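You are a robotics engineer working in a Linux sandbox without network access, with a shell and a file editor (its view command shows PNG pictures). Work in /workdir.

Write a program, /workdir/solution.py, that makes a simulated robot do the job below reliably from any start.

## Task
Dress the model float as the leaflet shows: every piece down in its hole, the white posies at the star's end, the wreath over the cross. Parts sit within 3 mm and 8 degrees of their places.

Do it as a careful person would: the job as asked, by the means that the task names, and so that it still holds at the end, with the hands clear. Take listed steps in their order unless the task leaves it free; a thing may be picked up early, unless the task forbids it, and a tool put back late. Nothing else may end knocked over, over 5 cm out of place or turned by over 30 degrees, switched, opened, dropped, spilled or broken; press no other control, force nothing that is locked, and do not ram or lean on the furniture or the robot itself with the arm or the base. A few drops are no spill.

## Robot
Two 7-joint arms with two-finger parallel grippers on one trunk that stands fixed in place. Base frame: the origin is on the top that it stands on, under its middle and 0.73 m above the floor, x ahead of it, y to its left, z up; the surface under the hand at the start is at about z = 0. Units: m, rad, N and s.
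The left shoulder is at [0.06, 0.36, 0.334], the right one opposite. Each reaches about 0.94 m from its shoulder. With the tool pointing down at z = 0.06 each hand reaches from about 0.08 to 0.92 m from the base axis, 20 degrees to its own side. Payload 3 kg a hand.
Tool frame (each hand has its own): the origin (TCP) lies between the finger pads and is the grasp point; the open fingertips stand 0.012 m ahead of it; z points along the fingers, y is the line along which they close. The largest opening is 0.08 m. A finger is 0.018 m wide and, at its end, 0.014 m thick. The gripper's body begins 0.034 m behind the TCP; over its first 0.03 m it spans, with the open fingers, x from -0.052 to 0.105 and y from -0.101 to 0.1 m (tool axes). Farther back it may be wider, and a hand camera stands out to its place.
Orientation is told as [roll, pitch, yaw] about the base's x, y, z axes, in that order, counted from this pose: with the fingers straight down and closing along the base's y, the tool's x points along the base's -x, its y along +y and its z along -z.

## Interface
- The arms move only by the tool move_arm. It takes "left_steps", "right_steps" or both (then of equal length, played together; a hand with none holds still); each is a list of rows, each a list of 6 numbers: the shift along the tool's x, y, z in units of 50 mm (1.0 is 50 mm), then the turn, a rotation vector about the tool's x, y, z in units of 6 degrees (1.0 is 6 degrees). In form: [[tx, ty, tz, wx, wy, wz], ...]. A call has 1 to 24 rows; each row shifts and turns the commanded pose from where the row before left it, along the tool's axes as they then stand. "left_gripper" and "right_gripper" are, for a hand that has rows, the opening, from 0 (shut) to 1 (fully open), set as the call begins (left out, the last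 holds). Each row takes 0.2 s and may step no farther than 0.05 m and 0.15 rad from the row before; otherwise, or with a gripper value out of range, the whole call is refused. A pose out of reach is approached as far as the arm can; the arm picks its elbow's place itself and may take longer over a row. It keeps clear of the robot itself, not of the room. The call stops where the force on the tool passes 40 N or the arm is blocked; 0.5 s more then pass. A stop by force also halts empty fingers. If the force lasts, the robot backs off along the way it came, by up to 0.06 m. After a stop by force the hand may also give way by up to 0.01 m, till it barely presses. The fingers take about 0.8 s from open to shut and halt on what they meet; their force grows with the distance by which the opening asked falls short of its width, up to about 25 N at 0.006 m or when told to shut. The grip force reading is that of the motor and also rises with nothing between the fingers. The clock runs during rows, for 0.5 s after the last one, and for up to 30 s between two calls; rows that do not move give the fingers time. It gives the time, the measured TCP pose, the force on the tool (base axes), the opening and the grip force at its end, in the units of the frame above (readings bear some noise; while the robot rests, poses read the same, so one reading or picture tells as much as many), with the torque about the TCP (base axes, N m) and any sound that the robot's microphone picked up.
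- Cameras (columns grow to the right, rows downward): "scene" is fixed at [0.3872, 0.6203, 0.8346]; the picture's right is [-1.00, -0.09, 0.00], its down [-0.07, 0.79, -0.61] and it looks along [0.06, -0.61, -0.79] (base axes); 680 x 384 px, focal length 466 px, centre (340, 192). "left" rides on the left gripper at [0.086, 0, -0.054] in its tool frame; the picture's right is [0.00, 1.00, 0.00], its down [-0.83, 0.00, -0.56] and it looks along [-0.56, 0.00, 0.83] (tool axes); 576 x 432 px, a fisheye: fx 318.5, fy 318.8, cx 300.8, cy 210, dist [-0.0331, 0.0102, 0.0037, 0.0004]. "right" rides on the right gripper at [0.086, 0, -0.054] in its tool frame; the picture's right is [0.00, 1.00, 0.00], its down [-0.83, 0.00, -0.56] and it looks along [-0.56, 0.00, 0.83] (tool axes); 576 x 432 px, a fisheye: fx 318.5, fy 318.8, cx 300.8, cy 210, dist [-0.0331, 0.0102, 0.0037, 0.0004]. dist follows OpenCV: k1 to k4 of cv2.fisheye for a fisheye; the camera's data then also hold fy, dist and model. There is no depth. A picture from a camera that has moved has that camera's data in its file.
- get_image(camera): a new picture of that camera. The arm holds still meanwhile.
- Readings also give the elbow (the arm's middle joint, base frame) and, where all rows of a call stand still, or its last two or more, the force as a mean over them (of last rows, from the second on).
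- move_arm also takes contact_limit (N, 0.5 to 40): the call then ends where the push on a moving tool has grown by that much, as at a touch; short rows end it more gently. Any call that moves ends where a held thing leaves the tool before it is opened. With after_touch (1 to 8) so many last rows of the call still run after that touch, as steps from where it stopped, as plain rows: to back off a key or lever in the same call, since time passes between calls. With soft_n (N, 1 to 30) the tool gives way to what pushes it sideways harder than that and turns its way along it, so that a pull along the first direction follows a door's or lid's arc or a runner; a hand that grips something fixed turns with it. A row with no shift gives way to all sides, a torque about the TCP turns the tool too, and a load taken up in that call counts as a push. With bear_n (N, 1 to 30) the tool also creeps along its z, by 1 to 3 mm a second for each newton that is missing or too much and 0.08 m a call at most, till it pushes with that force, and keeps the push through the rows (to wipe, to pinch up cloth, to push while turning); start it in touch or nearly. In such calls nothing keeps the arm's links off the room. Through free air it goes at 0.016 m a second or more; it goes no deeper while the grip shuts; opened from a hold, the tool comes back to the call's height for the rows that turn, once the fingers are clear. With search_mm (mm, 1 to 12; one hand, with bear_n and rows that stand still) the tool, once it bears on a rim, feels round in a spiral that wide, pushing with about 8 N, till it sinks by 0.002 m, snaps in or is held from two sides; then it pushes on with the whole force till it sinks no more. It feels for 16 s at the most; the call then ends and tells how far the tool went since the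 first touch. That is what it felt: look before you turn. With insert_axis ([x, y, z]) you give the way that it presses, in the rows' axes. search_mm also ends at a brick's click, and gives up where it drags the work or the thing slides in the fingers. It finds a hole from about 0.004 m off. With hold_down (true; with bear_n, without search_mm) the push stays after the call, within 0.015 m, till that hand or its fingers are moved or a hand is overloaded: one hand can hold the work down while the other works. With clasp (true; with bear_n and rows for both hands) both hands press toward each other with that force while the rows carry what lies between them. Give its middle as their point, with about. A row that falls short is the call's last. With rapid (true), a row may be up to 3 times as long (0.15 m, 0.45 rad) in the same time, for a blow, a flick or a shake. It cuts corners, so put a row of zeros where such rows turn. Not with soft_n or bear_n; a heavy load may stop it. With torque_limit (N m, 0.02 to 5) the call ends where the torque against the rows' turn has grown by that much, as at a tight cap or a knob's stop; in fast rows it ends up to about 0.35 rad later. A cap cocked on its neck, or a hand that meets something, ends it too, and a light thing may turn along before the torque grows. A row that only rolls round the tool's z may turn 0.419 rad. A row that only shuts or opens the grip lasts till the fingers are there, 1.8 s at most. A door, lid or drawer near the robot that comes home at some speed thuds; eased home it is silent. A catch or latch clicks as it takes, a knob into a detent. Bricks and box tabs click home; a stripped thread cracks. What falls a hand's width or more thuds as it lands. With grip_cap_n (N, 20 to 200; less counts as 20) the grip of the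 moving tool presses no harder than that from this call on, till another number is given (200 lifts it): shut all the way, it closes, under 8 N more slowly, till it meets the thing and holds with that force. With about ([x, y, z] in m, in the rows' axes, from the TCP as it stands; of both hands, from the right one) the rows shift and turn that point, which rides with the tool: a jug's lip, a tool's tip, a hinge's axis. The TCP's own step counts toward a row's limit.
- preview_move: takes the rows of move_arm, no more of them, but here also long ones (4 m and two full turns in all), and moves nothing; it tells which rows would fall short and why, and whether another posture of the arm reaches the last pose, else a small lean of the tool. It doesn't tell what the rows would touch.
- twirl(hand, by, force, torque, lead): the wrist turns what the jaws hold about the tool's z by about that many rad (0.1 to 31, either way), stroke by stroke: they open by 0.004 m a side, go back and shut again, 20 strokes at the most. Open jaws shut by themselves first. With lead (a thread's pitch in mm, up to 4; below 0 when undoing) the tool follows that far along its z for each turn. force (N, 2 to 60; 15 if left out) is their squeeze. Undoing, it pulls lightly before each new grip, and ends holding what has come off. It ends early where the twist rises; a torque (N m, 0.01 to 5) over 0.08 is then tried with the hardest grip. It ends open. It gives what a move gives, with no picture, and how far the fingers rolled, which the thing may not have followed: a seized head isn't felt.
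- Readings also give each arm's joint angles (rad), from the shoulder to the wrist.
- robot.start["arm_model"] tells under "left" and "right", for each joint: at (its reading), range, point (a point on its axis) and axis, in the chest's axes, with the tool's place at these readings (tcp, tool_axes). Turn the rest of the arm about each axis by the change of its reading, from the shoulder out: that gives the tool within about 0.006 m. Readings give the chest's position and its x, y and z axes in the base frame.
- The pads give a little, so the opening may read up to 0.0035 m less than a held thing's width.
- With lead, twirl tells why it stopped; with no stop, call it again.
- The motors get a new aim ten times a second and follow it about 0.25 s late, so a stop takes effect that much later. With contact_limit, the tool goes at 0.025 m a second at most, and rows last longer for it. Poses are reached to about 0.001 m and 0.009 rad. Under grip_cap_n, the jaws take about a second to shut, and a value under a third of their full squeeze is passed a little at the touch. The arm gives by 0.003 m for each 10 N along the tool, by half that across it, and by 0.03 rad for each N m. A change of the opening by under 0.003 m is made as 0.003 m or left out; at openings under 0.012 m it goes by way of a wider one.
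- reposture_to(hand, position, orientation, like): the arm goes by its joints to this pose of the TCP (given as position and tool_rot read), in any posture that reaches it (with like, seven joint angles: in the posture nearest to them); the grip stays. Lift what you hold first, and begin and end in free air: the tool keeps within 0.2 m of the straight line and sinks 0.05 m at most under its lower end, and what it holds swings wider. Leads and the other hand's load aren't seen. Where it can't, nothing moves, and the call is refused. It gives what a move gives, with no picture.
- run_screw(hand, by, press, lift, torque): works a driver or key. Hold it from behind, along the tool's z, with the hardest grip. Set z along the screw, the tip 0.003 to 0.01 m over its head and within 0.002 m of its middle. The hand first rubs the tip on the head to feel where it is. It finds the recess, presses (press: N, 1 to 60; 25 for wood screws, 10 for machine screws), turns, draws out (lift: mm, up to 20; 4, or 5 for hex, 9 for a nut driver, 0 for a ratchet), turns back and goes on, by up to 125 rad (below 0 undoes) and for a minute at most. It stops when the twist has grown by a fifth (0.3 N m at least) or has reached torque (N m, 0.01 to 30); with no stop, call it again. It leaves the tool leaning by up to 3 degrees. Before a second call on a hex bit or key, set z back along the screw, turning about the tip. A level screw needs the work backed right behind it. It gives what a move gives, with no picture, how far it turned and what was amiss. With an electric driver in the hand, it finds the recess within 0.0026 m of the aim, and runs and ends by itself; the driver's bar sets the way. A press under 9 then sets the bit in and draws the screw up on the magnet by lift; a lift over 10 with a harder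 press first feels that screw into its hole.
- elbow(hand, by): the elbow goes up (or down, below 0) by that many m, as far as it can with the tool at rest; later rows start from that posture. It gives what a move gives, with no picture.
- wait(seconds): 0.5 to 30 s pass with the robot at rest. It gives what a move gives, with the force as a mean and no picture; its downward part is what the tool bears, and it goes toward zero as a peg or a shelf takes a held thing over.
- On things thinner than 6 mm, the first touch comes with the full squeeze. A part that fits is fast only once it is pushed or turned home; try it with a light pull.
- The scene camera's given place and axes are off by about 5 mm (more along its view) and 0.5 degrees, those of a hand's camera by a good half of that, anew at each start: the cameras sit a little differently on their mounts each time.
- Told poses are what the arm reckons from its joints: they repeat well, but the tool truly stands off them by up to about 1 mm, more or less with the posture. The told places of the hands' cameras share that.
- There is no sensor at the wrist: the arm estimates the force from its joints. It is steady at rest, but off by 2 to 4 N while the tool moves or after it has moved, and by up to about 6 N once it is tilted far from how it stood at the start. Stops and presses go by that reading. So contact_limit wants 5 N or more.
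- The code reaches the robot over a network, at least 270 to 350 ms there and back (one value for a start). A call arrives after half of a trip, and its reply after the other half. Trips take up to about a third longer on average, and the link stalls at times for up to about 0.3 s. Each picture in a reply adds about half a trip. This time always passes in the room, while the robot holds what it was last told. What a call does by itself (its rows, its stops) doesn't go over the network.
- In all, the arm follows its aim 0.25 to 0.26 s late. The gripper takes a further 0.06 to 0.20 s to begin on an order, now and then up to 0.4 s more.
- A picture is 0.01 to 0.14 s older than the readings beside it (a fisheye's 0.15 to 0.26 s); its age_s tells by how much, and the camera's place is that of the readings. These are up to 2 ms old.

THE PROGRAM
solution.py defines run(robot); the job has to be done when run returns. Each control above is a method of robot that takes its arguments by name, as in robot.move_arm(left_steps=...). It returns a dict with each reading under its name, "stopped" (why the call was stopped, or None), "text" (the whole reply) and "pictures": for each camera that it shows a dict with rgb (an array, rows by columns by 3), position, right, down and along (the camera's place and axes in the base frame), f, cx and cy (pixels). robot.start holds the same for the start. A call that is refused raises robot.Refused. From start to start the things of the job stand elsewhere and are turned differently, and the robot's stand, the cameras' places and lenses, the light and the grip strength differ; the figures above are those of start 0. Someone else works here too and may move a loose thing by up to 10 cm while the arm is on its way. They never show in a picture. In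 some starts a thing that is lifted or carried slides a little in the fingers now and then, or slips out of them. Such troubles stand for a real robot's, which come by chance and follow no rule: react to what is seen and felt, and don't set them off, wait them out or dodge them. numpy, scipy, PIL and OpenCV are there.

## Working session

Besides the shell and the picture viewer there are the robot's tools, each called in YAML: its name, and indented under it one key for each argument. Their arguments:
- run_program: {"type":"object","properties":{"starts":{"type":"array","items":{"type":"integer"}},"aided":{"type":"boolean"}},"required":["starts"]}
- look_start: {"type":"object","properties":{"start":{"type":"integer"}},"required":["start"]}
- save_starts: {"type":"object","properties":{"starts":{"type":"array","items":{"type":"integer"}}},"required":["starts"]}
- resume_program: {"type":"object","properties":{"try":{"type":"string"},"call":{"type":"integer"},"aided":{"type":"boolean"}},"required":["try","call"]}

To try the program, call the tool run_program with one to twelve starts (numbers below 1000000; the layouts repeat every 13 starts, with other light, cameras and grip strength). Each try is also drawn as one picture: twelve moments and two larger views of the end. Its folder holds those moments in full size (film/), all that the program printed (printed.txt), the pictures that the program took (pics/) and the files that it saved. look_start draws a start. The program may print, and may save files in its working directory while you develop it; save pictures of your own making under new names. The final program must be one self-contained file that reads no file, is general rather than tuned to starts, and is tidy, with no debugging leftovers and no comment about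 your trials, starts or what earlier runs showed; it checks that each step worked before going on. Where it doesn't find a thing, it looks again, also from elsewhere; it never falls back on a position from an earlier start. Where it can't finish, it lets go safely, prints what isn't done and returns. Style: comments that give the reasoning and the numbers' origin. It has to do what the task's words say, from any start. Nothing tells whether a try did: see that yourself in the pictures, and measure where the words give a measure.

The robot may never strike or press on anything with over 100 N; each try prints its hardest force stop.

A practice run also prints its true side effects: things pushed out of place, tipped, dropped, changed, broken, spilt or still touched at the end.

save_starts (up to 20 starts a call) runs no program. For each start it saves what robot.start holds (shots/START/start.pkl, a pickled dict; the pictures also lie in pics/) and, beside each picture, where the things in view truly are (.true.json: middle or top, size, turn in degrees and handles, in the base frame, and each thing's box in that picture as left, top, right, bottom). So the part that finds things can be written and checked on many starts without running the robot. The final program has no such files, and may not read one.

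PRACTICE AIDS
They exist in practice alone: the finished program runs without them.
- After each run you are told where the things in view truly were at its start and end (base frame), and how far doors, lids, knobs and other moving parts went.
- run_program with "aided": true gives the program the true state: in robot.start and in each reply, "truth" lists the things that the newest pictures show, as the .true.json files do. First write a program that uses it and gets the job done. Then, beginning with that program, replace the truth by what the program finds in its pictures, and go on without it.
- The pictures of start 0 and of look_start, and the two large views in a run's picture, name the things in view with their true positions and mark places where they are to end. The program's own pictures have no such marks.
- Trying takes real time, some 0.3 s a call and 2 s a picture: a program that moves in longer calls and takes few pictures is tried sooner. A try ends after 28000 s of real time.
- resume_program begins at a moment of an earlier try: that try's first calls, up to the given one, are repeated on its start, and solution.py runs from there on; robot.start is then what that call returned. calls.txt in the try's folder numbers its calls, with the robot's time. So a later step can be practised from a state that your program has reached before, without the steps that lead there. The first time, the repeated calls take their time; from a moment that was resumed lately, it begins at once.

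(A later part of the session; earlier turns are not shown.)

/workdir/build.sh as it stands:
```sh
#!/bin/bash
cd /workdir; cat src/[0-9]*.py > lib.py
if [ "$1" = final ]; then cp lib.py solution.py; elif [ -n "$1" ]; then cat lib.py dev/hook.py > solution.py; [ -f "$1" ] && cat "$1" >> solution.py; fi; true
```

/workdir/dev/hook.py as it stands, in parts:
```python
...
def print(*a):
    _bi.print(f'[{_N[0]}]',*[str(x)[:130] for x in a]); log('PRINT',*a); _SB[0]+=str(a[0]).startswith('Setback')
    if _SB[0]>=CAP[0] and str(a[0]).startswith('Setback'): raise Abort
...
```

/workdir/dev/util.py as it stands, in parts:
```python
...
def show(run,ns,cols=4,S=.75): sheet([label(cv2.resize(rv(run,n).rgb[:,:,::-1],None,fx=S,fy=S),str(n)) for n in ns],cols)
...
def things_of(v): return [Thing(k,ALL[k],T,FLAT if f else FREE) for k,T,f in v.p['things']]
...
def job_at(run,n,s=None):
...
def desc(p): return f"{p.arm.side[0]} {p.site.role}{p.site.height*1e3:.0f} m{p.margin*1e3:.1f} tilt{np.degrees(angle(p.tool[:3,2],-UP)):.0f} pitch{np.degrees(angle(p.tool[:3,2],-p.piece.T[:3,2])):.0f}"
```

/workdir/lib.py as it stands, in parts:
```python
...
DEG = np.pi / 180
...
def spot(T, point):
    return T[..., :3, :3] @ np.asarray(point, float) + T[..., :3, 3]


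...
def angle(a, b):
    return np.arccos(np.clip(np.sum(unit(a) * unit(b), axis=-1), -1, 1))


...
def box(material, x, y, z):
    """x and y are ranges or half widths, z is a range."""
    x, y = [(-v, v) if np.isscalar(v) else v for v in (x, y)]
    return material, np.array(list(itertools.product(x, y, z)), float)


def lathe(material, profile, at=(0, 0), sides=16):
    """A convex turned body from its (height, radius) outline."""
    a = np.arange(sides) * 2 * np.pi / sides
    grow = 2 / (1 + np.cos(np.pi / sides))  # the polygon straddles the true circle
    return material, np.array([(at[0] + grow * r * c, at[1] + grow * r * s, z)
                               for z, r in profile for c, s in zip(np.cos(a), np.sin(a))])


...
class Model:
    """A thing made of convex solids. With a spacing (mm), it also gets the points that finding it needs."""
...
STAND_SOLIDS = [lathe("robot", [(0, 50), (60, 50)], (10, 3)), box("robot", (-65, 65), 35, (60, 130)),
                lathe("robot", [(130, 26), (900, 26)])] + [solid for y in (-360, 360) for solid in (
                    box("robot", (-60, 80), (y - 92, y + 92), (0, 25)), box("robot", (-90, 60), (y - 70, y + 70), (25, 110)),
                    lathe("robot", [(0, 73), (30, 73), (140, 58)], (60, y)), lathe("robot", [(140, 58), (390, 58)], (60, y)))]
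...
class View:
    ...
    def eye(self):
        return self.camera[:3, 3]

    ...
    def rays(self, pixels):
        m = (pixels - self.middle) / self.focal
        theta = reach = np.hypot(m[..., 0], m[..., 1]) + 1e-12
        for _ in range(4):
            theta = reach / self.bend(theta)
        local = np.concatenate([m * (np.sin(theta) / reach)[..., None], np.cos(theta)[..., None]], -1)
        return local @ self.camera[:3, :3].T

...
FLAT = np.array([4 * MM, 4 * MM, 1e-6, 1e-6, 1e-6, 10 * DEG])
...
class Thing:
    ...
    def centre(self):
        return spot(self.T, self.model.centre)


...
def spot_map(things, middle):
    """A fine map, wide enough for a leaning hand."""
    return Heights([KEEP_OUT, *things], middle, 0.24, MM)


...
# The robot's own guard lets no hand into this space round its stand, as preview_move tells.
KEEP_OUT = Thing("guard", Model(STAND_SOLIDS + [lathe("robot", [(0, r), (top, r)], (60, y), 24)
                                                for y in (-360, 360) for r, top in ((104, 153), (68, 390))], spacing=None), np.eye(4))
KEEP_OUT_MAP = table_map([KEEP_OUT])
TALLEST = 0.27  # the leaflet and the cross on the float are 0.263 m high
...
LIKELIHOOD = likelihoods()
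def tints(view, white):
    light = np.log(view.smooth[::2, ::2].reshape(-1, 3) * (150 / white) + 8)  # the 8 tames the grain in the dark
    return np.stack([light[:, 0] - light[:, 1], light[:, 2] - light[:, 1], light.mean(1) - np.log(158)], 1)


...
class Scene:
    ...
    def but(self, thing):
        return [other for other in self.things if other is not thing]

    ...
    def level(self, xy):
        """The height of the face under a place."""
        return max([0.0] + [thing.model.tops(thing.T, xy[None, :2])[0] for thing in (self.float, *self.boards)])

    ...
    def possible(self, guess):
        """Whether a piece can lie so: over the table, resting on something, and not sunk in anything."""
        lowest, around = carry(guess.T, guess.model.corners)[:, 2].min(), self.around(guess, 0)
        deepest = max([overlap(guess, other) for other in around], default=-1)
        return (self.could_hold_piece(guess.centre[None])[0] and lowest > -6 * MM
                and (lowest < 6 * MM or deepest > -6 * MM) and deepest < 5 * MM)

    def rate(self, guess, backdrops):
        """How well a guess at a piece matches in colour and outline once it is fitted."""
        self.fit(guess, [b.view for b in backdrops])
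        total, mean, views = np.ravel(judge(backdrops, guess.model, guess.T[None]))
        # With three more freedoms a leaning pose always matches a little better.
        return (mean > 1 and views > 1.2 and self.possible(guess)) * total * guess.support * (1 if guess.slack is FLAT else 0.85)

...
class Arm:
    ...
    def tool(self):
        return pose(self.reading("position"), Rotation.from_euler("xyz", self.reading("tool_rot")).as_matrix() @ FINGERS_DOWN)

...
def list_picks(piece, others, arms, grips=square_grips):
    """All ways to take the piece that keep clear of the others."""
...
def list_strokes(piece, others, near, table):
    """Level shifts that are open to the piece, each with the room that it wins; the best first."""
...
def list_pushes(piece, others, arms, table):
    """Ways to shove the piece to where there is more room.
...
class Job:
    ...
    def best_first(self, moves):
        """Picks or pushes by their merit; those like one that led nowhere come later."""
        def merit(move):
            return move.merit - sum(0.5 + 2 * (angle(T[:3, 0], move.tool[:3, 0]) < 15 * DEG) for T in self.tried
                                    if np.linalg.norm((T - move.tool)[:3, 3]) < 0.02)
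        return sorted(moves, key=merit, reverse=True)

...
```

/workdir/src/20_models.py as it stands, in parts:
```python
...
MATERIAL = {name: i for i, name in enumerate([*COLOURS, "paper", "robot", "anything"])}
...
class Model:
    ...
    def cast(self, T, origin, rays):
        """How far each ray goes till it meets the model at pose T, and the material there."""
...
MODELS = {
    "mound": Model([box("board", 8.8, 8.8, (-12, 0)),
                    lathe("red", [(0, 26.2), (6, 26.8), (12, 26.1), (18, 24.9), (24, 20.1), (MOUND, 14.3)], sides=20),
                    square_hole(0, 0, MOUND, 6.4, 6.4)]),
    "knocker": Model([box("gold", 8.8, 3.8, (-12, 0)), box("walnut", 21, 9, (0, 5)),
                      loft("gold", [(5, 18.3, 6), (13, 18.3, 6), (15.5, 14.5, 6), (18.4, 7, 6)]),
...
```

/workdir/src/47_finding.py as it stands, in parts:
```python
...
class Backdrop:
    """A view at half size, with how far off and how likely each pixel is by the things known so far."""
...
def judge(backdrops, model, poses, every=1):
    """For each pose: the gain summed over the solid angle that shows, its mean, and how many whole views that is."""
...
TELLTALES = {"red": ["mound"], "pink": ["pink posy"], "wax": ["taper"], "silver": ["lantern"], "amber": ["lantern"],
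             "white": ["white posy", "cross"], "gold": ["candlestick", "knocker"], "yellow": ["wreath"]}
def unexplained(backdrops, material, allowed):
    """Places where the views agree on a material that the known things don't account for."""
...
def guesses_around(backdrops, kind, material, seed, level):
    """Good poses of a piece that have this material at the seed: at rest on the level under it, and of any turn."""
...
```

```bash
cd /workdir && export OMP_NUM_THREADS=1 OPENBLAS_NUM_THREADS=1 && python - <<'E'
from dev.sub import *
sub('src/45_clearance.py','''KEEP_OUT = Thing("guard", Model(STAND_SOLIDS + [lathe("robot", [(0, r), (top, r)], (60, y), 24)
                                                for y in (-360, 360) for r, top in ((104, 153), (68, 390))], spacing=None), np.eye(4))
''','''GUARD_SOLIDS = [solid for y in (-360, 360) for solid in (
    box("robot", (-90, 60), (y - 95, y + 95), (0, 153)),
    *(lathe("robot", [(0, r), (top, r)], (60, y), 24) for r, top in ((104, 153), (68, 390))))]
KEEP_OUT = Thing("guard", Model(STAND_SOLIDS + GUARD_SOLIDS, spacing=None), np.eye(4))
''')
E
./build.sh && cat > dev/y6.py <<'E'
from dev.util import *
import lib
J,v=job_at('022_start90',203)
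S=J.scene
p=[x for x in S.loose if x.kind=='lantern' and x.T[2,2]<.5][0]
for g in (square_grips,askew_grips,askew_grips,askew_grips):
    picks=J.best_first(list_picks(p,S.but(p),J.arms,g))
    print(len(picks),[desc(k) for k in picks[:3]])
J,v=job_at('022_start90',198)
S=J.scene
p=[x for x in S.loose if x.kind=='lantern' and x.T[2,2]<.5][0]
print(p.centre,p.T[:3,2])
others=S.but(p)
strokes=list_strokes(p,others,spot_map(others,p.centre),S.table)
for st in strokes[:10]:
    lib.list_strokes=lambda *a:[st]
    t=time.process_time(); pu=J.best_first(list_pushes(p,others,J.arms,S.table))
    print((st[0]*1e3).round(),'won %.3f'%st[1],'off axis %.0f'%(angle(st[0],-p.T[:3,2])/DEG),len(pu),[(k.arm.side,(k.stroke*1e3).round(),(k.tool[:3,3]*1e3).round(),round(k.opening*1e3),round(k.merit,1)) for k in pu[:1]],'%.1fs'%(time.process_time()-t))
E
python -m dev.y6
```

```text
0 []
2 ['r foot2 m4.5 tilt47 pitch134', 'r foot23 m3.0 tilt30 pitch114']
3 ['r foot2 m4.5 tilt47 pitch135', 'r foot2 m4.5 tilt45 pitch132', 'r foot2 m3.0 tilt24 pitch111']
4 ['r foot2 m3.0 tilt50 pitch137', 'r foot2 m2.0 tilt45 pitch133', 'r foot2 m3.0 tilt20 pitch107']
[0.12 0.2  0.01] [0.7  0.71 0.04]
[-78. -46.   0.] won 0.049 off axis 15 7 [('right', array([-78., -46.,   0.]), array([165., 227.,  34.]), 0, np.float64(3.6))] 1.6s
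[-55. -43.   0.] won 0.030 off axis 8 13 [('right', array([-55., -43.,   0.]), array([171., 254.,  21.]), 19, np.float64(3.5))] 1.6s
```

```bash
cd /workdir && grep -nE '^> (take|push|lay_down|survey|hand_over|search)|PRINT|RESCUE|searched|scene float|PREVIEW|REFUSED|chose <(PUSH|lant)' runs/022_start80/log.txt | sed -n '/lantern/,$p' | cut -c1-175 | head -90
```

```text
78:  searched: missing {} ['lantern[ 620. -251.   54.] 0.63', 'pink posy[ 657. -346.   12.] 0.71', 'candlestick[ 736. -223.   26.] 0.79', 'white posy[ 684. -294.   12.] 0.73']
79:> search [ 657. -346.   12.] 
88:  searched: missing {} ['white posy[ 684. -294.   12.] 0.73', 'pink posy[ 657. -346.   12.] 0.72']
89:> search [ 736. -223.   26.] 
98:  searched: missing {} ['white posy[ 684. -294.   12.] 0.73', 'candlestick[ 736. -223.   26.] 0.81', 'candlestick[ 765. -188.   26.] 0.83']
99:> search [112. 219.  13.] 
112:  searched: missing {'lantern': 1} ['candlestick[150. 276.  11.] 0.62']
113:> search [112. 219.  13.] 
128:  searched: missing {} ['candlestick[150. 276.  11.] 0.62', 'lantern[111. 219.  13.]FREE 0.54']
129:> search [150. 276.  11.] 
145:  searched: missing {} ['lantern[111. 219.  13.]FREE 0.54', 'candlestick[150. 276.  11.] 0.72']
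146:> search [689.  -4.   9.] 
156:  searched: missing {} ['knocker[689.  -4.   9.] 0.68']
157:  scene float [399. -36.] 149.8 boards 2 seated 0 missing {} odd ['white posy[ 684. -294.   12.]', 'pink posy[ 657. -346.   12.]', 'lantern[111. 219.  13.]FREE', 'candlest
159:> take <mound [155.  95.  29.] right head14 m9.0 tilt0 op61 sk0 ptilt0> 
225:> take <knocker [689.  -4.   9.] right foot-2 m9.0 tilt7 op49 sk0 ptilt97> 
244:> hand_over right  
294:> take <candlestick [ 736. -223.   26.] right head31 m9.0 tilt0 op25 sk0 ptilt0> 
353:> take <candlestick [ 765. -188.   26.] right head31 m9.0 tilt0 op25 sk0 ptilt0> 
405:> take <candlestick [254. 188.  34.] right head31 m9.0 tilt0 op25 sk0 ptilt0> 
474:> take <candlestick [150. 276.  11.] right foot-4 m3.0 tilt22 op30 sk0 ptilt94> 
498:> hand_over right  
505:> hand_over right  
559:> take <pink posy [304. 235.  43.] right head45 m9.0 tilt0 op36 sk0 ptilt0> 
624:> take <white posy [261. 281.  43.] right head45 m9.0 tilt0 op36 sk0 ptilt0> 
680:> take <white posy [ 682. -295.   12.] right foot17 m9.0 tilt21 op30 sk0 ptilt85> 
706:> hand_over right  
758:> take <pink posy [ 657. -346.   12.] right foot17 m9.0 tilt5 op30 sk0 ptilt85> 
779:> hand_over right  
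830:  chose <lantern [ 621. -250.   54.] right head50 m9.0 tilt0 op35 sk0 ptilt0> 2.7s
831:> take <lantern [ 621. -250.   54.] right head50 m9.0 tilt0 op35 sk0 ptilt0> 
843:  chose <lantern [ 620. -252.   54.] right head50 m9.0 tilt0 op35 sk0 ptilt0> 0.7s
892:  chose <lantern [ 575. -207.   54.] right head50 m6.0 tilt0 op35 sk0 ptilt0> 2.4s
893:> take <lantern [ 575. -207.   54.] right head50 m6.0 tilt0 op35 sk0 ptilt0> 
904:  chose <lantern [ 576. -208.   54.] right head50 m6.0 tilt0 op35 sk0 ptilt0> 0.7s
950:  chose <lantern [203. 141.  53.] right head50 m9.0 tilt0 op35 sk0 ptilt0> 1.7s
951:> take <lantern [203. 141.  53.] right head50 m9.0 tilt0 op35 sk0 ptilt0> 
963:  chose <lantern [204. 141.  53.] right head50 m9.0 tilt0 op35 sk0 ptilt0> 1.3s
1010:  chose <lantern [111. 219.  13.] right head50 m4.5 tilt35 op55 sk40 ptilt95> 2.4s
1011:> take <lantern [111. 219.  13.] right head50 m4.5 tilt35 op55 sk40 ptilt95> 
1028:PRINT Setback: seen from near by, the lantern can't be got at.
1030:  chose <PUSH lantern [111. 219.  13.] right by [-82. -37.  -0.] z39 op45 merit4.3> 6.8s
1031:> push <PUSH lantern [111. 219.  13.] right by [-82. -37.  -0.] z39 op45 merit4.3>
1045:  chose <PUSH lantern [111. 219.  13.] right by [-69. -40.  -0.] z25 op16 merit4.7> 6.1s
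1056:  chose <PUSH lantern [112. 220.  12.] right by [-77. -47.  -0.] z29 op59 merit4.5> 5.1s
1064:> search [ 35. 172.  12.] 
1086:  searched: missing {'lantern': 1} []
1087:> search [ 35. 172.  12.] 
1096:  searched: missing {'lantern': 1} []
1097:PRINT Setback: the lantern isn't where it was.
1098:> survey
1136:> search [ 68. 181.  13.] 
1151:  searched: missing {'lantern': 1} []
1152:> search [ 68. 181.  13.] 
1171:  searched: missing {'lantern': 1} []
1172:> search [ 384. -336.   18.]
1185:  searched: missing {'lantern': 1} []
1186:> search [340. 180.  32.]
1197:  searched: missing {'lantern': 1} ['wreath[346. 190.  27.] 0.72', 'taper[297. 144.  36.] 0.72']
1198:> search [ 240. -120.   12.]
1213:  searched: missing {'lantern': 1} []
1214:> search [ 580. -120.   32.]
1225:  searched: missing {'lantern': 1} ['taper[ 533. -163.   36.] 0.79', 'taper[ 581. -115.   36.] 0.77']
1226:> search [500. -40.  92.]
1237:  searched: missing {'lantern': 1} []
1238:> search [ 40. 160.  12.]
1248:  searched: missing {'lantern': 1} []
1249:  scene float [399. -36.] 149.8 boards 2 seated 13 missing {'lantern': 1} odd [] cpu 34
1250:PRINT Setback: no lantern is to be seen.
1251:> survey
1288:> search [ 68. 181.  13.] 
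1303:  searched: missing {'lantern': 1} []
1304:> search [ 68. 181.  13.] 
1318:  searched: missing {'lantern': 1} []
1319:> search [ 396. -324.   18.]
1332:  searched: missing {'lantern': 1} []
1333:> search [ 324. -420.   48.]
1346:  searched: missing {'lantern': 1} []
1347:> search [400. -60. 120.]
1357:  searched: missing {} []
1358:  scene float [399. -36.] 149.8 boards 2 seated 13 missing {} odd ['lantern[ 68. 181.  16.]FREE'] cpu 26
1360:  chose <PUSH lantern [ 68. 181.  16.] right by [-45. -23.   0.] z36 op53 merit3.7> 3.1s
1361:> push <PUSH lantern [ 68. 181.  16.] right by [-45. -23.   0.] z36 op53 merit3.7>
1373:  chose <PUSH lantern [ 67. 180.  13.] right by [-57. -19.   0.] z39 op53 merit3.8> 3.0s
1380:  chose <PUSH lantern [ 66. 180.  13.] right by [-57. -18.   0.] z27 op59 merit2.4> 1.7s
1389:> search [ 10. 161.  13.] 
1404:  searched: missing {'lantern': 1} []
1405:> search [ 10. 161.  13.] 
1416:    [934] REFUSED right reposture_to [ 0.9 -0.2 -0.2  2.1 -0.2  1.4 -0.8] [ 2.3  0.2 -0.5  1.8 -0.3  1.6 -0.8] the right arm's order was refused: it found no way there; n
1417:    [935] PREVIEW right hand would fall short: row 16 (row 16: the arm would meet the robot's body; short by 0.019 m and 0.035 rad; another posture of the arm reaches the
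```

```bash
cd /workdir && export OMP_NUM_THREADS=1 OPENBLAS_NUM_THREADS=1 && sed -n '1064,1097p;1389,1404p' runs/022_start80/log.txt | grep -E 'look|search|fit [a-z_]* lantern' | cut -c1-150; grep -nE '^> (take|push|lay_down|survey|hand_over|search)|PRINT|RESCUE|searched|scene float|chose <(PUSH|lant)' runs/022_start80/log.txt | awk -F: '$1>1417' | cut -c1-150 | head -20; sed -n '/^def facing/,/^def [a-z_]*(/p;/^def judge/,/^def [a-z_]*(/p;/^def guesses_around/,$p' src/47_finding.py
```

```text
> search [ 35. 172.  12.] 
    [638] look right v169
    [647] look right v170
    [653] look right v171
  searched: missing {'lantern': 1} []
> search [ 35. 172.  12.] 
    [655] look right v172
    [658] look right v173
    [660] look right v174
  searched: missing {'lantern': 1} []
> search [ 10. 161.  13.] 
    [918] look right v243
    [919] look right v244
    [924] look right v245
  searched: missing {'lantern': 1} []
1420:PRINT Setback: the lantern isn't where it was.
1421:> survey
1455:> search [ 26. 150.  13.] 
1474:  searched: missing {'lantern': 1} []
1475:> search [ 26. 150.  13.] 
1490:> search [ 564. -282.   96.]
1503:  searched: missing {'lantern': 1} ['cross[ 528. -256.   76.] 0.68']
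1504:> search [ 384. -192.   90.]
1514:  searched: missing {'lantern': 1} []
1515:> search [340. 180.  32.]
1526:  searched: missing {} ['wreath[347. 189.  27.] 0.74', 'taper[297. 143.  36.] 0.75']
1527:  scene float [400. -36.] 149.8 boards 2 seated 13 missing {} odd ['lantern[ 27. 151.  13.]'] cpu 22
1528:  chose <lantern [ 27. 151.  13.] right foot2 m9.0 tilt2 op30 sk0 ptilt88> 1.4s
1529:> take <lantern [ 27. 151.  13.] right foot2 m9.0 tilt2 op30 sk0 ptilt88> 
1537:  chose <lantern [ 26. 150.  13.] right foot2 m9.0 tilt2 op30 sk0 ptilt88> 1.3s
1549:> hand_over right  
1603:> take <taper [ 582. -116.   36.] right head34 m9.0 tilt0 op19 sk0 ptilt0> 
1663:> take <taper [ 532. -164.   36.] right head34 m9.0 tilt0 op19 sk0 ptilt0> 
1718:> take <taper [247.  98.  36.] right head34 m9.0 tilt0 op19 sk0 ptilt0> 
1775:> take <taper [297. 144.  36.] right head34 m9.0 tilt0 op19 sk0 ptilt0> 
def judge(backdrops, model, poses, every=1):
    """For each pose: the gain summed over the solid angle that shows, its mean, and how many whole views that is."""
    total, area, views = np.zeros((3, len(poses)))
    for backdrop in backdrops:
        T = (inv(backdrop.view.camera) @ poses).astype(np.float32)
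        shown = model.shown[((spot(inv(T), (0, 0, 0)) - model.centre) @ SIDES.T).argmax(1), ::every]
        points = T[:, :3, :3] @ model.skin[::every].T.astype(np.float32) + T[:, :3, 3:]
        gain, shows = backdrop.gain(*np.swapaxes(points, 0, 1), model.skin_materials[::every], 3 * MM)
        shown = shown / (points * points).sum(1)
        total += (gain * shown).sum(1)
        area += (shows * shown).sum(1)
        views += (shows * shown).sum(1) / shown.sum(1)
    return total, total / np.maximum(area, 1e-9), views


def distinct(poses, totals, count, turns):
def facing(backdrops, point, count):
    """The views that show a point largest."""
    seeing = [b for b in backdrops if b.view.inside(b.view.project(point), -20)]
    return sorted(seeing, key=lambda b: np.linalg.norm(b.view.eye - point))[:count]


class Table:
    """The table top's outline: the convex hull of the largest patch that has its colour in the views."""

    def __init__(self, backdrops):
        cells = np.moveaxis(np.mgrid[-0.3:1.1:0.01, -0.9:0.9:0.01, 0:1], 0, -1)[:, :, 0]
        gain = sum(b.gain_at(cells.reshape(-1, 3), MATERIAL["table"], MM)[0] for b in backdrops)
        green = cv2.morphologyEx((gain.reshape(cells.shape[:2]) > 1).astype(np.uint8), cv2.MORPH_OPEN, np.ones((2, 2)))
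        green[(np.abs(cells[..., 0] - 0.04) < 0.09) & (np.abs(cells[..., 1]) < 0.43)] = 1  # the robot stands on it, however bright it shows
        _, patches, sizes, _ = cv2.connectedComponentsWithStats(cv2.dilate(green, np.ones((9, 9))))
        largest = (patches == 1 + sizes[1:, cv2.CC_STAT_AREA].argmax()) & (green > 0)
        self.sides = ConvexHull(cells[largest][:, :2]).equations

    def inside_by(self, points):
        return -(points[..., :2] @ self.sides[:, :2].T + self.sides[:, 2]).max(-1)


def find_fixture(backdrops, kind, model):
def guesses_around(backdrops, kind, material, seed, level):
    """Good poses of a piece that have this material at the seed: at rest on the level under it, and of any turn."""
    model, n = MODELS[kind], 400
    skin = model.skin[model.skin_materials == MATERIAL[material]]
    anchors = pose(skin[RANDOM.integers(len(skin), size=n)])
    rests = model.rests[RANDOM.integers(0 if level > 0 else 1, len(model.rests), n)]
    rests = pose(UP * level, rot(np.outer(RANDOM.uniform(-np.pi, np.pi, n), UP))) @ rests
    rests = shifted(rests, (seed - (rests @ anchors)[:, :3, 3]) * (1, 1, 0))
    free = pose(seed, Rotation.from_quat(RANDOM.normal(size=(n, 4))).as_matrix()) @ inv(anchors)
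    guesses = []
    for poses, slack, count, rounds in ((rests, FLAT, 10 if TURNS[kind] else 4, 5), (free, FREE, 4, 8)):
        poses = distinct(poses, judge(backdrops, model, poses, every=2)[0], count, TURNS[kind])
        poses, totals = climb(backdrops, model, poses, slack * 1.5, rounds, every=2)
        guesses += [Thing(kind, model, T, slack) for T in distinct(poses, totals, count, TURNS[kind])]
    return guesses
```

```bash
cd /workdir && export OMP_NUM_THREADS=1 OPENBLAS_NUM_THREADS=1 && python - <<'E'
from dev.util import *
show('022_start80',[169,170,171,172,173,174],3,.8)
E
sed -n '1,/^def judge/p' src/47_finding.py
```

```text
# ---------------------------------------------------------------- finding things by colour and shape

TINT_LOW, TINT_STEP, TINT_COUNT = np.array([-0.2, -1.8, -2.6]), np.array([0.015, 0.025, 0.2]), (114, 96, 18)
HALF_SIZE = np.stack(np.meshgrid(np.arange(288), np.arange(216)), -1).reshape(-1, 2) * 2.0


def likelihoods():
    """For each material and each tint, the logarithm of that tint's likelihood."""
    tint = np.indices(TINT_COUNT, np.float32).reshape(3, -1).T * np.float32(TINT_STEP) + np.float32(TINT_LOW)
    table = {}
    for name, (*mean, s_red, s_blue, s_light, red_blue, red_light, blue_light) in COLOURS.items():
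        red, blue, light = (tint - np.float32(mean)).T
        far = (((red - red_blue * blue - red_light * light) / s_red) ** 2
               + ((blue - blue_light * light) / s_blue) ** 2 + (light / s_light) ** 2)
        # Student's t with 6 degrees of freedom: its tails take in glints and deep shade.
        table[name] = 0.07 / (s_red * s_blue * s_light) * (1 + far / 6) ** -4.5
    table["anything"] = np.mean(list(table.values()), axis=0)
    table["skirt"] = np.maximum(table["skirt"], table["band"] / 2)  # it has a gilt fringe
    table["walnut"] = np.maximum(table["walnut"], table["hole"])  # in shade it is black
    for metal in ("gold", "silver"):
        table[metal] = np.maximum(table[metal], 5 * (tint[:, 2] > 0.35))  # glints
    table["paper"] = table["robot"] = np.maximum(table["white"], table["anything"])
    # The floor of 0.05 lets a pixel that fits nothing, as on an edge, count for nothing.
    return np.log(np.array([table[name] for name in MATERIAL]) + 0.05).astype(np.float32)


LIKELIHOOD = likelihoods()


def tints(view, white):
    light = np.log(view.smooth[::2, ::2].reshape(-1, 3) * (150 / white) + 8)  # the 8 tames the grain in the dark
    return np.stack([light[:, 0] - light[:, 1], light[:, 2] - light[:, 1], light.mean(1) - np.log(158)], 1)


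def table_colour(views):
    """The table is the least red of the large surfaces; its colour takes the camera's cast out."""
    rgb = np.vstack([view.smooth[::6, ::6].reshape(-1, 3) for view in views])
    rgb = rgb[rgb.min(1) > 40]
    hue = np.log(rgb[:, [0, 2]] / rgb[:, [1]])
    alike = hue[:, 0] < np.percentile(hue[:, 0], 15)
    for _ in range(3):
        alike = np.linalg.norm(hue - np.median(hue[alike], axis=0), axis=1) < 0.04
    return np.exp(np.insert(np.median(hue[alike], axis=0), 1, 0)) * np.median(rgb[alike, 1])


class Backdrop:
    """A view at half size, with how far off and how likely each pixel is by the things known so far."""

    def __init__(self, view, table=None, things=()):
        self.view, self.rays = view, view.rays(HALF_SIZE).astype(np.float32)
        steps = np.clip((tints(view, view.white) - TINT_LOW) / TINT_STEP + 0.5, 0, np.array(TINT_COUNT) - 1)
        self.tint = np.ravel_multi_index(steps.astype(int).T, TINT_COUNT).astype(np.int32)
        self.depth = view.eye[2] / np.maximum(-self.rays[:, 2], 0.05)
        self.known = LIKELIHOOD[MATERIAL["anything"], self.tint]
        if table is not None:
            on_table = table.inside_by(view.eye + self.rays * self.depth[:, None]) > 0.015
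            beyond = np.max([LIKELIHOOD[MATERIAL[name], self.tint] for name in ("table", "floor", "robot")], axis=0)
            self.known = np.where(on_table, LIKELIHOOD[MATERIAL["table"], self.tint], beyond)
        self.depth = np.minimum(self.depth, view.behind_hand(self.rays, 1.5 * MM))
        self.depth[np.linalg.norm(HALF_SIZE - view.middle, axis=1) > 325] = 0  # outside the lens's circle
        for thing in [*view.robot_parts, *things]:
            self.paint(thing)

    def paint(self, thing):
        depth, material = thing.model.cast(thing.T, self.view.eye, self.rays)
        front = depth < self.depth
        self.depth[front], self.known[front] = depth[front], LIKELIHOOD[material[front], self.tint[front]]

    def with_things(self, things):
        more = copy.copy(self)
        more.depth, more.known = self.depth.copy(), self.known.copy()
        for thing in things:
            more.paint(thing)
        return more

    def gain(self, x, y, z, materials, behind):
        """For points in the camera's axes: by how much their materials explain the picture better, and if they show."""
        column, row = (np.rint(v / 2).astype(np.int32) for v in self.view.image_of(x, y, z))
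        pixel = np.clip(row, 0, 215) * 288 + np.clip(column, 0, 287)
        shows = (pixel == row * 288 + column) & (column < 288) & (np.sqrt(x * x + y * y + z * z) < self.depth[pixel] + behind)
        return np.clip(LIKELIHOOD[materials, self.tint[pixel]] - self.known[pixel], -3, 3) * shows, shows

    def gain_at(self, points, materials, behind):
        return self.gain(*carry(inv(self.view.camera), points).T, materials, behind)

    def likelihood_at(self, points, material):
        """How much more the points that show look like this material than like a hole."""
        return np.sum(self.gain_at(points, MATERIAL[material], 3 * MM)[0] - self.gain_at(points, MATERIAL["hole"], 3 * MM)[0])


def judge(backdrops, model, poses, every=1):
```

View /workdir/pics/a.png

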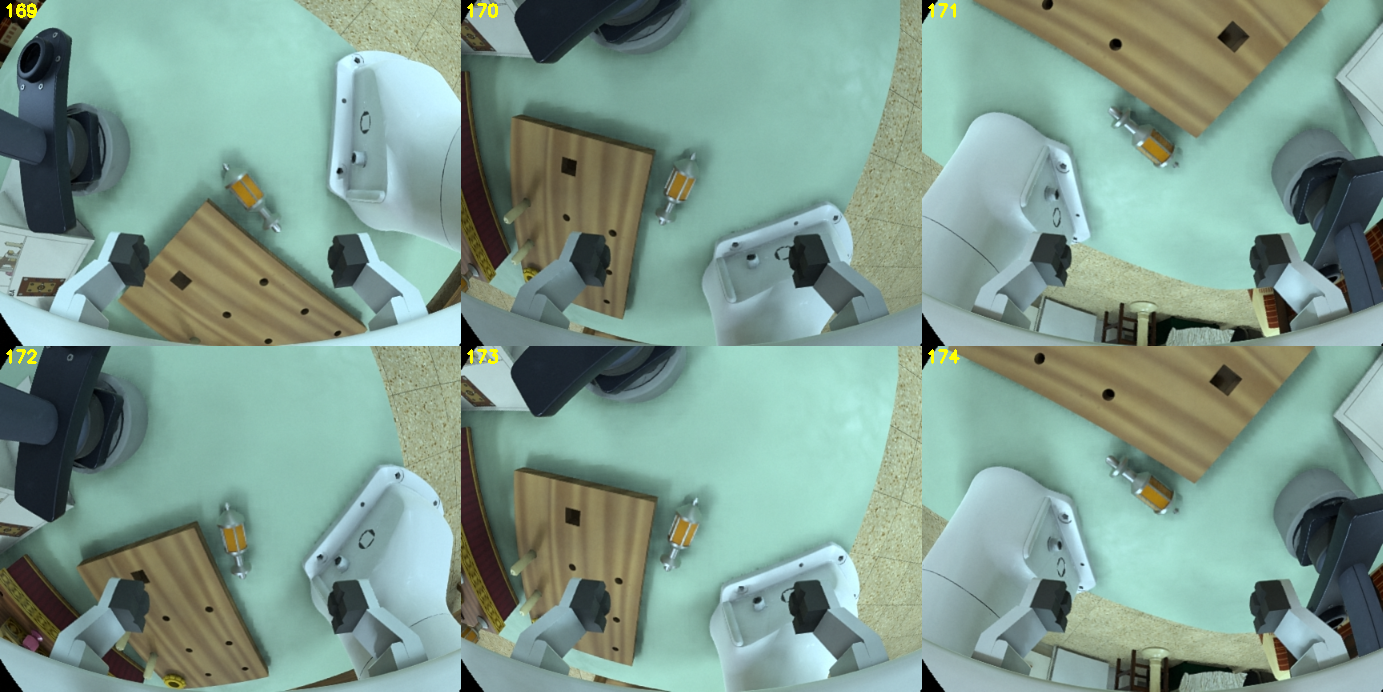

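```bash
cd /workdir && export OMP_NUM_THREADS=1 OPENBLAS_NUM_THREADS=1 && sed -n '/^def unexplained/,/^def guesses_around/p' src/47_finding.py; grep -n -A8 "^TELLTALES" src/*.py; grep -n -A22 "^COLOURS" src/*.py | cut -c1-140; cat > dev/y7.py <<'E'
from dev.util import *
import sys
def test(run,ns,kind,verbose=True):
    J,v=job_at(run,ns[-1]); S=J.scene
    views=[rv(run,n) for n in ns]
    S.loose=[p for p in S.loose if p.kind!=kind]
    B=[Backdrop(w,S.table,S.things) for w in views]
    for mat,kinds in TELLTALES.items():
        if kind not in kinds: continue
        seeds=unexplained(B,mat,S.could_hold_piece); print(mat,'seeds',[(s*1e3).round() for s in seeds])
        for seed in seeds[:2]:
            for g in guesses_around(B,kind,mat,seed,S.level(seed)):
                t,m,n=np.ravel(judge(B,g.model,g.T[None])); ok=S.possible(g); c=g.centre
                r=S.rate(g,B); t2,m2,n2=np.ravel(judge(B,g.model,g.T[None]))
                print('  ','FLAT' if g.slack is FLAT else 'FREE',(c*1e3).round(),g.T[:3,2],'mean %.2f'%m,ok,'-> mean %.2f views %.1f support %.2f rate %.0f'%(m2,n2,g.support,r),(g.centre*1e3).round())
    return S,B
if __name__=='__main__':
    test('022_start80',[169,170,171],'lantern'); test('022_start80',[243,244,245],'lantern')
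E
python -m dev.y7
```

```text
def unexplained(backdrops, material, allowed):
    """Places where the views agree on a material that the known things don't account for."""
    index, cell, points = MATERIAL[material], 6 * MM, [np.zeros((0, 3))]
    for b in backdrops:
        odd = (LIKELIHOOD[index, b.tint] - b.known > 2.5).astype(np.uint8).reshape(216, 288)
        odd = np.flatnonzero(cv2.erode(odd, np.ones((2, 2))).ravel() * (b.depth > 0.1) * (b.rays[:, 2] < -0.3))
        odd = odd[::1 + len(odd) // 400]
        back = np.arange(0.004, 0.13, cell) / -b.rays[odd, 2:]
        points.append((b.view.eye + b.rays[odd, None] * (b.depth[odd, None] - back)[..., None]).reshape(-1, 3))
    cells = np.round(np.vstack(points) / cell)
    points = cells[np.unique(cells @ (1e8, 1e4, 1), return_index=True)[1]] * cell
    points = points[allowed(points)]
    gain, views = np.sum([b.gain_at(points, index, 0) for b in backdrops], axis=0)
    merit, seeds = gain / (views + 1), []
    while merit.max(initial=0) > 1.1 and len(seeds) < 8:
        seeds.append(points[merit.argmax()])
        merit[np.linalg.norm(points - seeds[-1], axis=1) < 0.025] = 0
    return seeds


def guesses_around(backdrops, kind, material, seed, level):
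src/47_finding.py:165:TELLTALES = {"red": ["mound"], "pink": ["pink posy"], "wax": ["taper"], "silver": ["lantern"], "amber": ["lantern"],
src/47_finding.py-166-             "white": ["white posy", "cross"], "gold": ["candlestick", "knocker"], "yellow": ["wreath"]}
src/47_finding.py-167-
src/47_finding.py-168-
src/47_finding.py-169-def unexplained(backdrops, material, allowed):
src/47_finding.py-170-    """Places where the views agree on a material that the known things don't account for."""
src/47_finding.py-171-    index, cell, points = MATERIAL[material], 6 * MM, [np.zeros((0, 3))]
src/47_finding.py-172-    for b in backdrops:
src/47_finding.py-173-        odd = (LIKELIHOOD[index, b.tint] - b.known > 2.5).astype(np.uint8).reshape(216, 288)
src/20_models.py:7:COLOURS = {
src/20_models.py-8-    "table": (-0.01, 0.00, -0.10, 0.019, 0.024, 0.36, 0.11, 0.00, 0.05),
src/20_models.py-9-    "floor": (0.22, -0.11, 0.02, 0.021, 0.032, 0.24, -0.18, -0.04, 0.16),
src/20_models.py-10-    "board": (0.37, -0.24, -0.42, 0.026, 0.036, 0.32, -0.10, -0.05, 0.04),
src/20_models.py-11-    "deck": (0.49, -0.22, -0.59, 0.029, 0.077, 0.28, -0.41, -0.02, 0.24),
src/20_models.py-12-    "tier": (0.26, -0.36, -0.10, 0.019, 0.045, 0.25, -0.10, -0.03, 0.16),
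src/20_models.py-13-    "band": (0.35, -0.70, -0.71, 0.037, 0.149, 0.34, -0.17, -0.10, 0.51),
src/20_models.py-14-    "skirt": (0.76, 0.12, -1.32, 0.069, 0.055, 0.27, 0.41, -0.13, 0.15),
src/20_models.py-15-    "hole": (0.44, -0.61, -1.62, 0.141, 0.437, 0.53, -0.10, -0.16, -0.12),
src/20_models.py-16-    "gold": (0.35, -0.75, -0.55, 0.058, 0.209, 0.38, -0.13, -0.13, 0.38),
src/20_models.py-17-    "amber": (0.50, -0.68, -0.69, 0.038, 0.311, 0.27, -0.19, -0.03, 0.70),
src/20_models.py-18-    "pink": (0.75, 0.38, -0.29, 0.040, 0.047, 0.32, 0.97, -0.16, 0.08),
src/20_models.py-19-    "white": (0.13, 0.07, 0.05, 0.028, 0.033, 0.34, -0.20, -0.04, 0.10),
src/20_models.py-20-    "silver": (0.13, 0.06, -0.10, 0.033, 0.040, 0.40, -0.20, -0.04, 0.10),
src/20_models.py-21-    "leaf": (0.10, 0.00, -1.00, 0.150, 0.100, 0.40, 0.00, 0.00, 0.00),
src/20_models.py-22-    "wax": (0.20, -0.16, -0.04, 0.027, 0.030, 0.31, -0.10, -0.11, 0.14),
src/20_models.py-23-    "red": (1.20, 0.18, -0.75, 0.063, 0.035, 0.30, 0.82, -0.15, 0.10),
src/20_models.py-24-    "yellow": (0.33, -0.94, -0.41, 0.022, 0.120, 0.28, -0.04, -0.06, 0.30),
src/20_models.py-25-    "walnut": (0.45, -0.19, -1.09, 0.059, 0.114, 0.33, -0.55, -0.04, 0.30),
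src/20_models.py-26-}
src/20_models.py-27-MATERIAL = {name: i for i, name in enumerate([*COLOURS, "paper", "robot", "anything"])}
src/20_models.py-28-# How far (mm) petals, studs, facets and fringes stand off the models' outlines; other materials are true to 0.3 mm.
src/20_models.py-29-ROUGHNESS = {"red": 1.0, "pink": 1.0, "white": 0.8, "leaf": 1.0, "yellow": 0.6, "amber": 0.8, "skirt": 2.5}
silver seeds [array([ 66., 168.,  24.]), array([ 84., 192.,   6.]), array([ 96., 198.,  30.]), array([-72., 294.,   6.]), array([ 54., 120., 192.]), array([114., 114., 174.]), array([ 48., 168.,   6.]), array([  0., 102., 246.])]
   FLAT [ 61. 173.  45.] [-0.  0. -1.] mean -0.30 True -> mean -0.40 views 3.0 support 0.26 rate -0 [ 61. 173.  45.]
   FLAT [ 84. 185.  13.] [-0.95 -0.32  0.04] mean -0.54 True -> mean -0.58 views 3.0 support 0.25 rate -0 [ 84. 185.  13.]
   FLAT [ 62. 172.  13.] [-0.53  0.85  0.04] mean -0.41 True -> mean -0.55 views 2.7 support 0.23 rate -0 [ 61. 173.  13.]
   FLAT [ 53. 190.  13.] [ 0.94 -0.32  0.04] mean -0.81 True -> mean -0.68 views 3.0 support 0.16 rate -0 [ 53. 189.  13.]
   FREE [ 57. 177.  -1.] [0.86 0.26 0.45] mean 1.10 False -> mean 1.03 views 2.6 support 0.27 rate 0 [ 59. 178.  -2.]
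   FREE [ 65. 179.   3.] [-0.77 -0.58  0.25] mean 0.75 False -> mean 0.60 views 3.0 support 0.43 rate 0 [ 63. 179.   6.]
   FREE [ 64. 177.   2.] [-0.37 -0.26  0.89] mean 0.64 False -> mean 0.47 views 2.7 support 0.33 rate 0 [ 65. 179.   4.]
   FREE [ 69. 172. -11.] [ 0.3  -0.17 -0.94] mean 0.50 False -> mean 0.01 views 1.8 support 0.25 rate 0 [ 70. 170.  -7.]
   FLAT [ 55. 172.  13.] [0.82 0.58 0.04] mean 0.35 True -> mean 0.52 views 3.0 support 0.35 rate 0 [ 54. 172.  13.]
   FLAT [ 72. 182.  13.] [-0.82 -0.57  0.04] mean 0.39 True -> mean 0.57 views 3.0 support 0.51 rate 0 [ 68. 181.  13.]
   FLAT [ 62. 175.  45.] [-0. -0. -1.] mean 0.07 True -> mean -0.33 views 3.0 support 0.26 rate -0 [ 61. 175.  45.]
   FREE [ 56. 170.  -7.] [0.68 0.63 0.38] mean 0.96 False -> mean 0.73 views 2.2 support 0.25 rate 0 [ 56. 170. -10.]
   FREE [ 72. 175. -20.] [-0.17  0.06  0.98] mean 0.89 False -> mean 0.71 views 2.3 support 0.33 rate 0 [ 69. 179. -21.]
   FREE [ 70. 181. -15.] [-0.28 -0.19 -0.94] mean 1.06 False -> mean 0.97 views 1.4 support 0.28 rate 0 [ 70. 181. -16.]
   FREE [ 93. 223. -20.] [ 0.29  0.69 -0.67] mean 0.79 False -> mean 0.81 views 0.9 support 0.17 rate 0 [ 95. 223. -18.]
amber seeds [array([ 54., 174.,  24.]), array([ 72., 174.,   6.]), array([ 60., 138., 192.]), array([ 18., 114., 234.]), array([ 36., 162., 246.]), array([ 48., 150., 216.]), array([ 66., 198., 222.]), array([ 54., 114., 186.])]
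   FLAT [ 55. 173.  13.] [0.83 0.55 0.04] mean 0.39 True -> mean 0.48 views 3.0 support 0.34 rate 0 [ 53. 172.  13.]
   FLAT [ 67. 184.  13.] [-0.82 -0.58  0.04] mean 0.27 True -> mean 0.58 views 3.0 support 0.49 rate 0 [ 68. 182.  13.]
   FLAT [ 64. 177.  45.] [-0. -0. -1.] mean -0.20 True -> mean -0.43 views 3.0 support 0.24 rate -0 [ 63. 178.  45.]
   FREE [ 59. 178.  -0.] [0.56 0.58 0.59] mean 1.10 False -> mean 0.77 views 2.6 support 0.28 rate 0 [ 61. 179.  -1.]
   FREE [ 69. 183.  17.] [-0.85 -0.46 -0.25] mean 1.04 True -> mean 1.07 views 3.0 support 0.41 rate 0 [ 68. 182.  12.]
   FREE [ 72. 177.  21.] [-0.5   0.06 -0.86] mean 0.48 False -> mean 0.37 views 3.0 support 0.28 rate 0 [ 72. 177.  21.]
   FLAT [ 53. 172.  13.] [0.87 0.49 0.04] mean 0.53 True -> mean 0.53 views 3.0 support 0.34 rate 0 [ 53. 172.  13.]
   FLAT [ 74. 185.  13.] [-0.78 -0.62  0.04] mean 0.22 True -> mean 0.14 views 3.0 support 0.28 rate 0 [ 73. 185.  13.]
   FLAT [ 59. 177.  46.] [-0. -0. -1.] mean -0.03 True -> mean -0.04 views 3.0 support 0.28 rate -0 [ 59. 177.  46.]
   FLAT [ 74. 162.  13.] [-0.93  0.37  0.04] mean -0.69 False -> mean -0.66 views 2.6 support 0.26 rate -0 [ 75. 162.  13.]
   FREE [ 55. 177.  -0.] [0.84 0.36 0.4 ] mean 1.18 False -> mean 0.72 views 2.8 support 0.32 rate 0 [ 57. 178.   1.]
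   FREE [ 55. 170.  12.] [ 0.67  0.74 -0.06] mean 0.74 True -> mean 0.70 views 3.0 support 0.32 rate 0 [ 53. 170.  12.]
   FREE [ 70. 183.   6.] [-0.82 -0.48 -0.31] mean 0.78 False -> mean 0.78 views 3.0 support 0.41 rate 0 [ 69. 182.   9.]
silver seeds [array([ 18., 126.,  24.]), array([ 30., 156.,  12.]), array([ 42., 180.,  18.]), array([-156.,  -66.,   12.]), array([-144.,  -48.,   36.]), array([-132.,  -30.,   54.]), array([-120.,  -12.,   72.]), array([-108.,    6.,   96.])]
   FLAT [ 19. 136.  13.] [0.46 0.89 0.04] mean 0.31 True -> mean 0.20 views 3.0 support 0.37 rate 0 [ 19. 136.  13.]
   FLAT [ 24. 151.  13.] [-0.47 -0.88  0.04] mean 0.52 True -> mean 0.50 views 3.0 support 0.45 rate 0 [ 25. 150.  13.]
   FLAT [ 16. 149.  45.] [ 0.  0. -1.] mean -0.68 True -> mean -1.03 views 3.0 support 0.27 rate -0 [ 18. 148.  45.]
   FLAT [ 11. 153.  13.] [ 0.58 -0.81  0.04] mean -0.96 True -> mean -0.96 views 3.0 support 0.18 rate -0 [ 12. 153.  13.]
   FREE [ 25. 147.   1.] [-0.53 -0.79  0.31] mean 0.61 False -> mean 0.22 views 2.8 support 0.34 rate 0 [ 24. 146.   4.]
   FREE [ 23. 138.  -5.] [0.28 0.63 0.72] mean 0.80 False -> mean 0.40 views 2.4 support 0.34 rate 0 [ 22. 139.  -6.]
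   FREE [ 32. 147. -10.] [ 0.09 -0.14 -0.99] mean 0.36 False -> mean 0.50 views 2.3 support 0.26 rate 0 [ 28. 148. -11.]
   FLAT [ 12. 139.  13.] [0.55 0.83 0.04] mean 0.24 True -> mean 0.47 views 3.0 support 0.37 rate 0 [ 16. 138.  13.]
   FLAT [ 25. 152.  13.] [-0.63 -0.77  0.04] mean 0.15 True -> mean 0.19 views 3.0 support 0.40 rate 0 [ 26. 151.  13.]
   FLAT [ 25. 158.  45.] [-0. -0. -1.] mean -1.36 True -> mean -1.36 views 3.0 support 0.20 rate -0 [ 25. 159.  45.]
   FREE [ 21. 141.  11.] [0.44 0.63 0.64] mean 0.78 False -> mean 0.34 views 2.9 support 0.34 rate 0 [ 21. 142.  15.]
   FREE [ 38. 149. -20.] [-0.42 -0.15  0.9 ] mean 0.58 False -> mean 0.44 views 2.1 support 0.28 rate 0 [ 35. 150. -22.]
   FREE [ 18. 130. -14.] [-0.35 -0.49 -0.8 ] mean 0.74 False -> mean 0.60 views 1.2 support 0.29 rate 0 [ 18. 132. -19.]
   FREE [ 43. 164. -18.] [ 0.53  0.31 -0.79] mean 0.88 False -> mean 0.98 views 1.1 support 0.25 rate 0 [ 42. 162. -19.]
amber seeds [array([ 12., 138.,   6.]), array([ 30., 144.,  24.]), array([  6., 162., 264.]), array([ 18., 150., 240.]), array([ 36., 138., 210.]), array([ 54., 120., 198.]), array([144., 150., 108.]), array([168., 150., 126.])]
   FLAT [ 12. 134.  13.] [0.51 0.86 0.04] mean 0.37 True -> mean 0.51 views 3.0 support 0.29 rate 0 [ 15. 137.  13.]
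   FLAT [ 27. 158.  13.] [-0.27 -0.96  0.04] mean -0.24 True -> mean -0.10 views 3.0 support 0.27 rate -0 [ 26. 158.  13.]
   FLAT [ 19. 148.  46.] [ 0.  0. -1.] mean -0.34 True -> mean -0.71 views 3.0 support 0.25 rate -0 [ 18. 148.  45.]
   FLAT [ 36. 141.  13.] [-0.95  0.31  0.04] mean -0.63 True -> mean -0.73 views 2.8 support 0.24 rate -0 [ 38. 140.  13.]
   FREE [ 26. 151.  16.] [-0.48 -0.87 -0.07] mean 1.08 True -> mean 0.86 views 3.0 support 0.49 rate 0 [ 25. 150.  13.]
   FREE [ 18. 136.   9.] [0.49 0.87 0.03] mean 0.84 True -> mean 0.75 views 3.0 support 0.40 rate 0 [ 17. 136.  11.]
   FREE [  9. 139. -14.] [0.81 0.34 0.47] mean 0.29 False -> mean -0.19 views 1.9 support 0.22 rate -0 [  8. 139. -14.]
   FREE [ 24. 136.  -4.] [-0.29  0.2   0.94] mean 0.20 False -> mean -0.01 views 2.4 support 0.28 rate -0 [ 24. 137.  -5.]
   FLAT [ 18. 138.  13.] [0.51 0.86 0.04] mean 0.38 True -> mean 0.47 views 3.0 support 0.36 rate 0 [ 17. 137.  13.]
   FLAT [ 24. 151.  13.] [-0.54 -0.84  0.04] mean 0.29 True -> mean 0.50 views 3.0 support 0.44 rate 0 [ 25. 150.  13.]
   FLAT [ 18. 149.  46.] [-0. -0. -1.] mean -0.74 True -> mean -0.79 views 3.0 support 0.27 rate -0 [ 18. 148.  46.]
   FREE [ 28. 152.   9.] [-0.43 -0.85 -0.29] mean 1.03 False -> mean 0.75 views 2.9 support 0.39 rate 0 [ 27. 152.   8.]
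   FREE [ 16. 139.  14.] [0.56 0.83 0.04] mean 0.66 True -> mean 0.52 views 3.0 support 0.40 rate 0 [ 16. 138.  11.]
   FREE [ 18. 142.  -1.] [-0.01  0.09  1.  ] mean 0.36 False -> mean -0.05 views 2.8 support 0.32 rate -0 [ 22. 141.   1.]
   FREE [ 27. 142.  -2.] [-0.49 -0.6   0.64] mean 0.46 False -> mean 0.35 views 2.4 support 0.29 rate 0 [ 25. 143.  -5.]
```

```bash
cd /workdir && export OMP_NUM_THREADS=1 OPENBLAS_NUM_THREADS=1 && sed -n 1,7p src/20_models.py; grep -n -A5 '"lantern": Model' src/20_models.py; cat > dev/y8.py <<'E'
from dev.util import *
NAMES=list(MATERIAL)
def stats(run,n,T,kind='lantern'):
    J,v=job_at(run,n); S=J.scene; m=MODELS[kind]
    B=Backdrop(v,S.table,[t for t in S.things if t.kind!=kind or np.linalg.norm(t.centre-spot(T,m.centre))>.03])
    d,mat=m.cast(T,v.eye,B.rays); t=tints(v,v.white); on=d<B.depth
    out=[]
    for k in set(mat[on]):
        s=on&(mat==k); out.append('%s n%d %s gain %.2f'%(NAMES[k],s.sum(),np.median(t[s],0),np.clip(LIKELIHOOD[k,B.tint[s]]-B.known[s],-3,3).mean()))
    ring=(cv2.dilate(on.reshape(216,288).astype(np.uint8),np.ones((21,21)))>0).ravel()&~on&(np.abs(v.eye[2]+B.rays[:,2]*B.depth)<.001)
    print(run,n,*out,'table',np.median(t[ring],0) if ring.any() else '','white',v.white)
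if __name__=='__main__':
  for run,n0,ns in (('022_start80',None,(169,170,171)),('022_start90',203,(200,201,202)),):
    if n0 is None:
        import glob
        for n in range(225,245):
            th=[t for t in things_of(rv(run,n)) if t.kind=='lantern' and t.T[2,2]<.5]
            if th and np.linalg.norm(th[0].centre[:2]-(.067,.18))<.002: T=th[0].T
    else: T=[t for t in things_of(rv(run,n0)) if t.kind=='lantern' and t.T[2,2]<.5][0].T
    for n in ns: stats(run,n,T)
E
python -m dev.y8
```

```text
# ---------------------------------------------------------------- solid models

# Each material's colour in hand camera pictures, as logarithms relative to the table's colour:
# the means of red/green, blue/green and brightness, their spreads, and the slopes of
# red/green with blue/green, red/green with brightness and blue/green with brightness.
COLOURS = {
209:    "lantern": Model([lathe("silver", PIN), lathe("silver", [(0, 12), (3, 12), (9, 4.5)]),
210-                      lathe("silver", [(9, 4.5), (20, 4.5)]), lathe("silver", [(20, 4.5), (24.7, 12.8), (27, 12.8)]),
211-                      lathe("amber", [(27, 12.3), (56, 12.3)]), lathe("silver", [(56, 14.2), (61, 14.2), (71, 2.3)]),
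212-                      lathe("silver", [(71, 2), (75, 3.2), (79, 0.6)], sides=8)]),
213-    "taper": Model([lathe("wax", [(-14, 4.3), (-12, 6), (43.5, 6), (45.5, 4)])]),
214-    "cross": Model([box("walnut", 6, 6, (-14, 112)), box("walnut", 49, 6, (80, 92)),
022_start80 169 amber n274 [ 0.45 -0.69 -0.46] gain 2.14 silver n312 [ 0.05  0.   -0.23] gain -0.07 table [-0.02  0.   -0.06] white [133.36 177.64 164.05]
022_start80 170 amber n242 [ 0.39 -0.38 -0.46] gain 2.09 silver n318 [ 0.05  0.01 -0.34] gain -0.14 table [-0.02  0.   -0.16] white [133.36 177.64 164.05]
022_start80 171 amber n277 [ 0.43 -0.49 -0.6 ] gain 1.90 silver n378 [ 0.09  0.02 -0.25] gain 1.11 table [-0.01  0.01  0.09] white [133.36 177.64 164.05]
022_start90 200 amber n229 [ 0.44 -0.5  -0.62] gain 2.43 silver n289 [ 0.08  0.03 -0.39] gain 0.95 table [-0.01 -0.01 -0.29] white [133.96 142.39 117.14]
022_start90 201 amber n157 [ 0.47 -0.59 -0.45] gain 2.49 silver n261 [ 0.08  0.03 -0.18] gain 0.83 table [-0.01  0.   -0.01] white [133.96 142.39 117.14]
022_start90 202 amber n288 [ 0.5  -0.69 -0.6 ] gain 2.02 silver n322 [ 0.08  0.02 -0.25] gain 0.81 table [-0.01  0.   -0.02] white [133.96 142.39 117.14]
```

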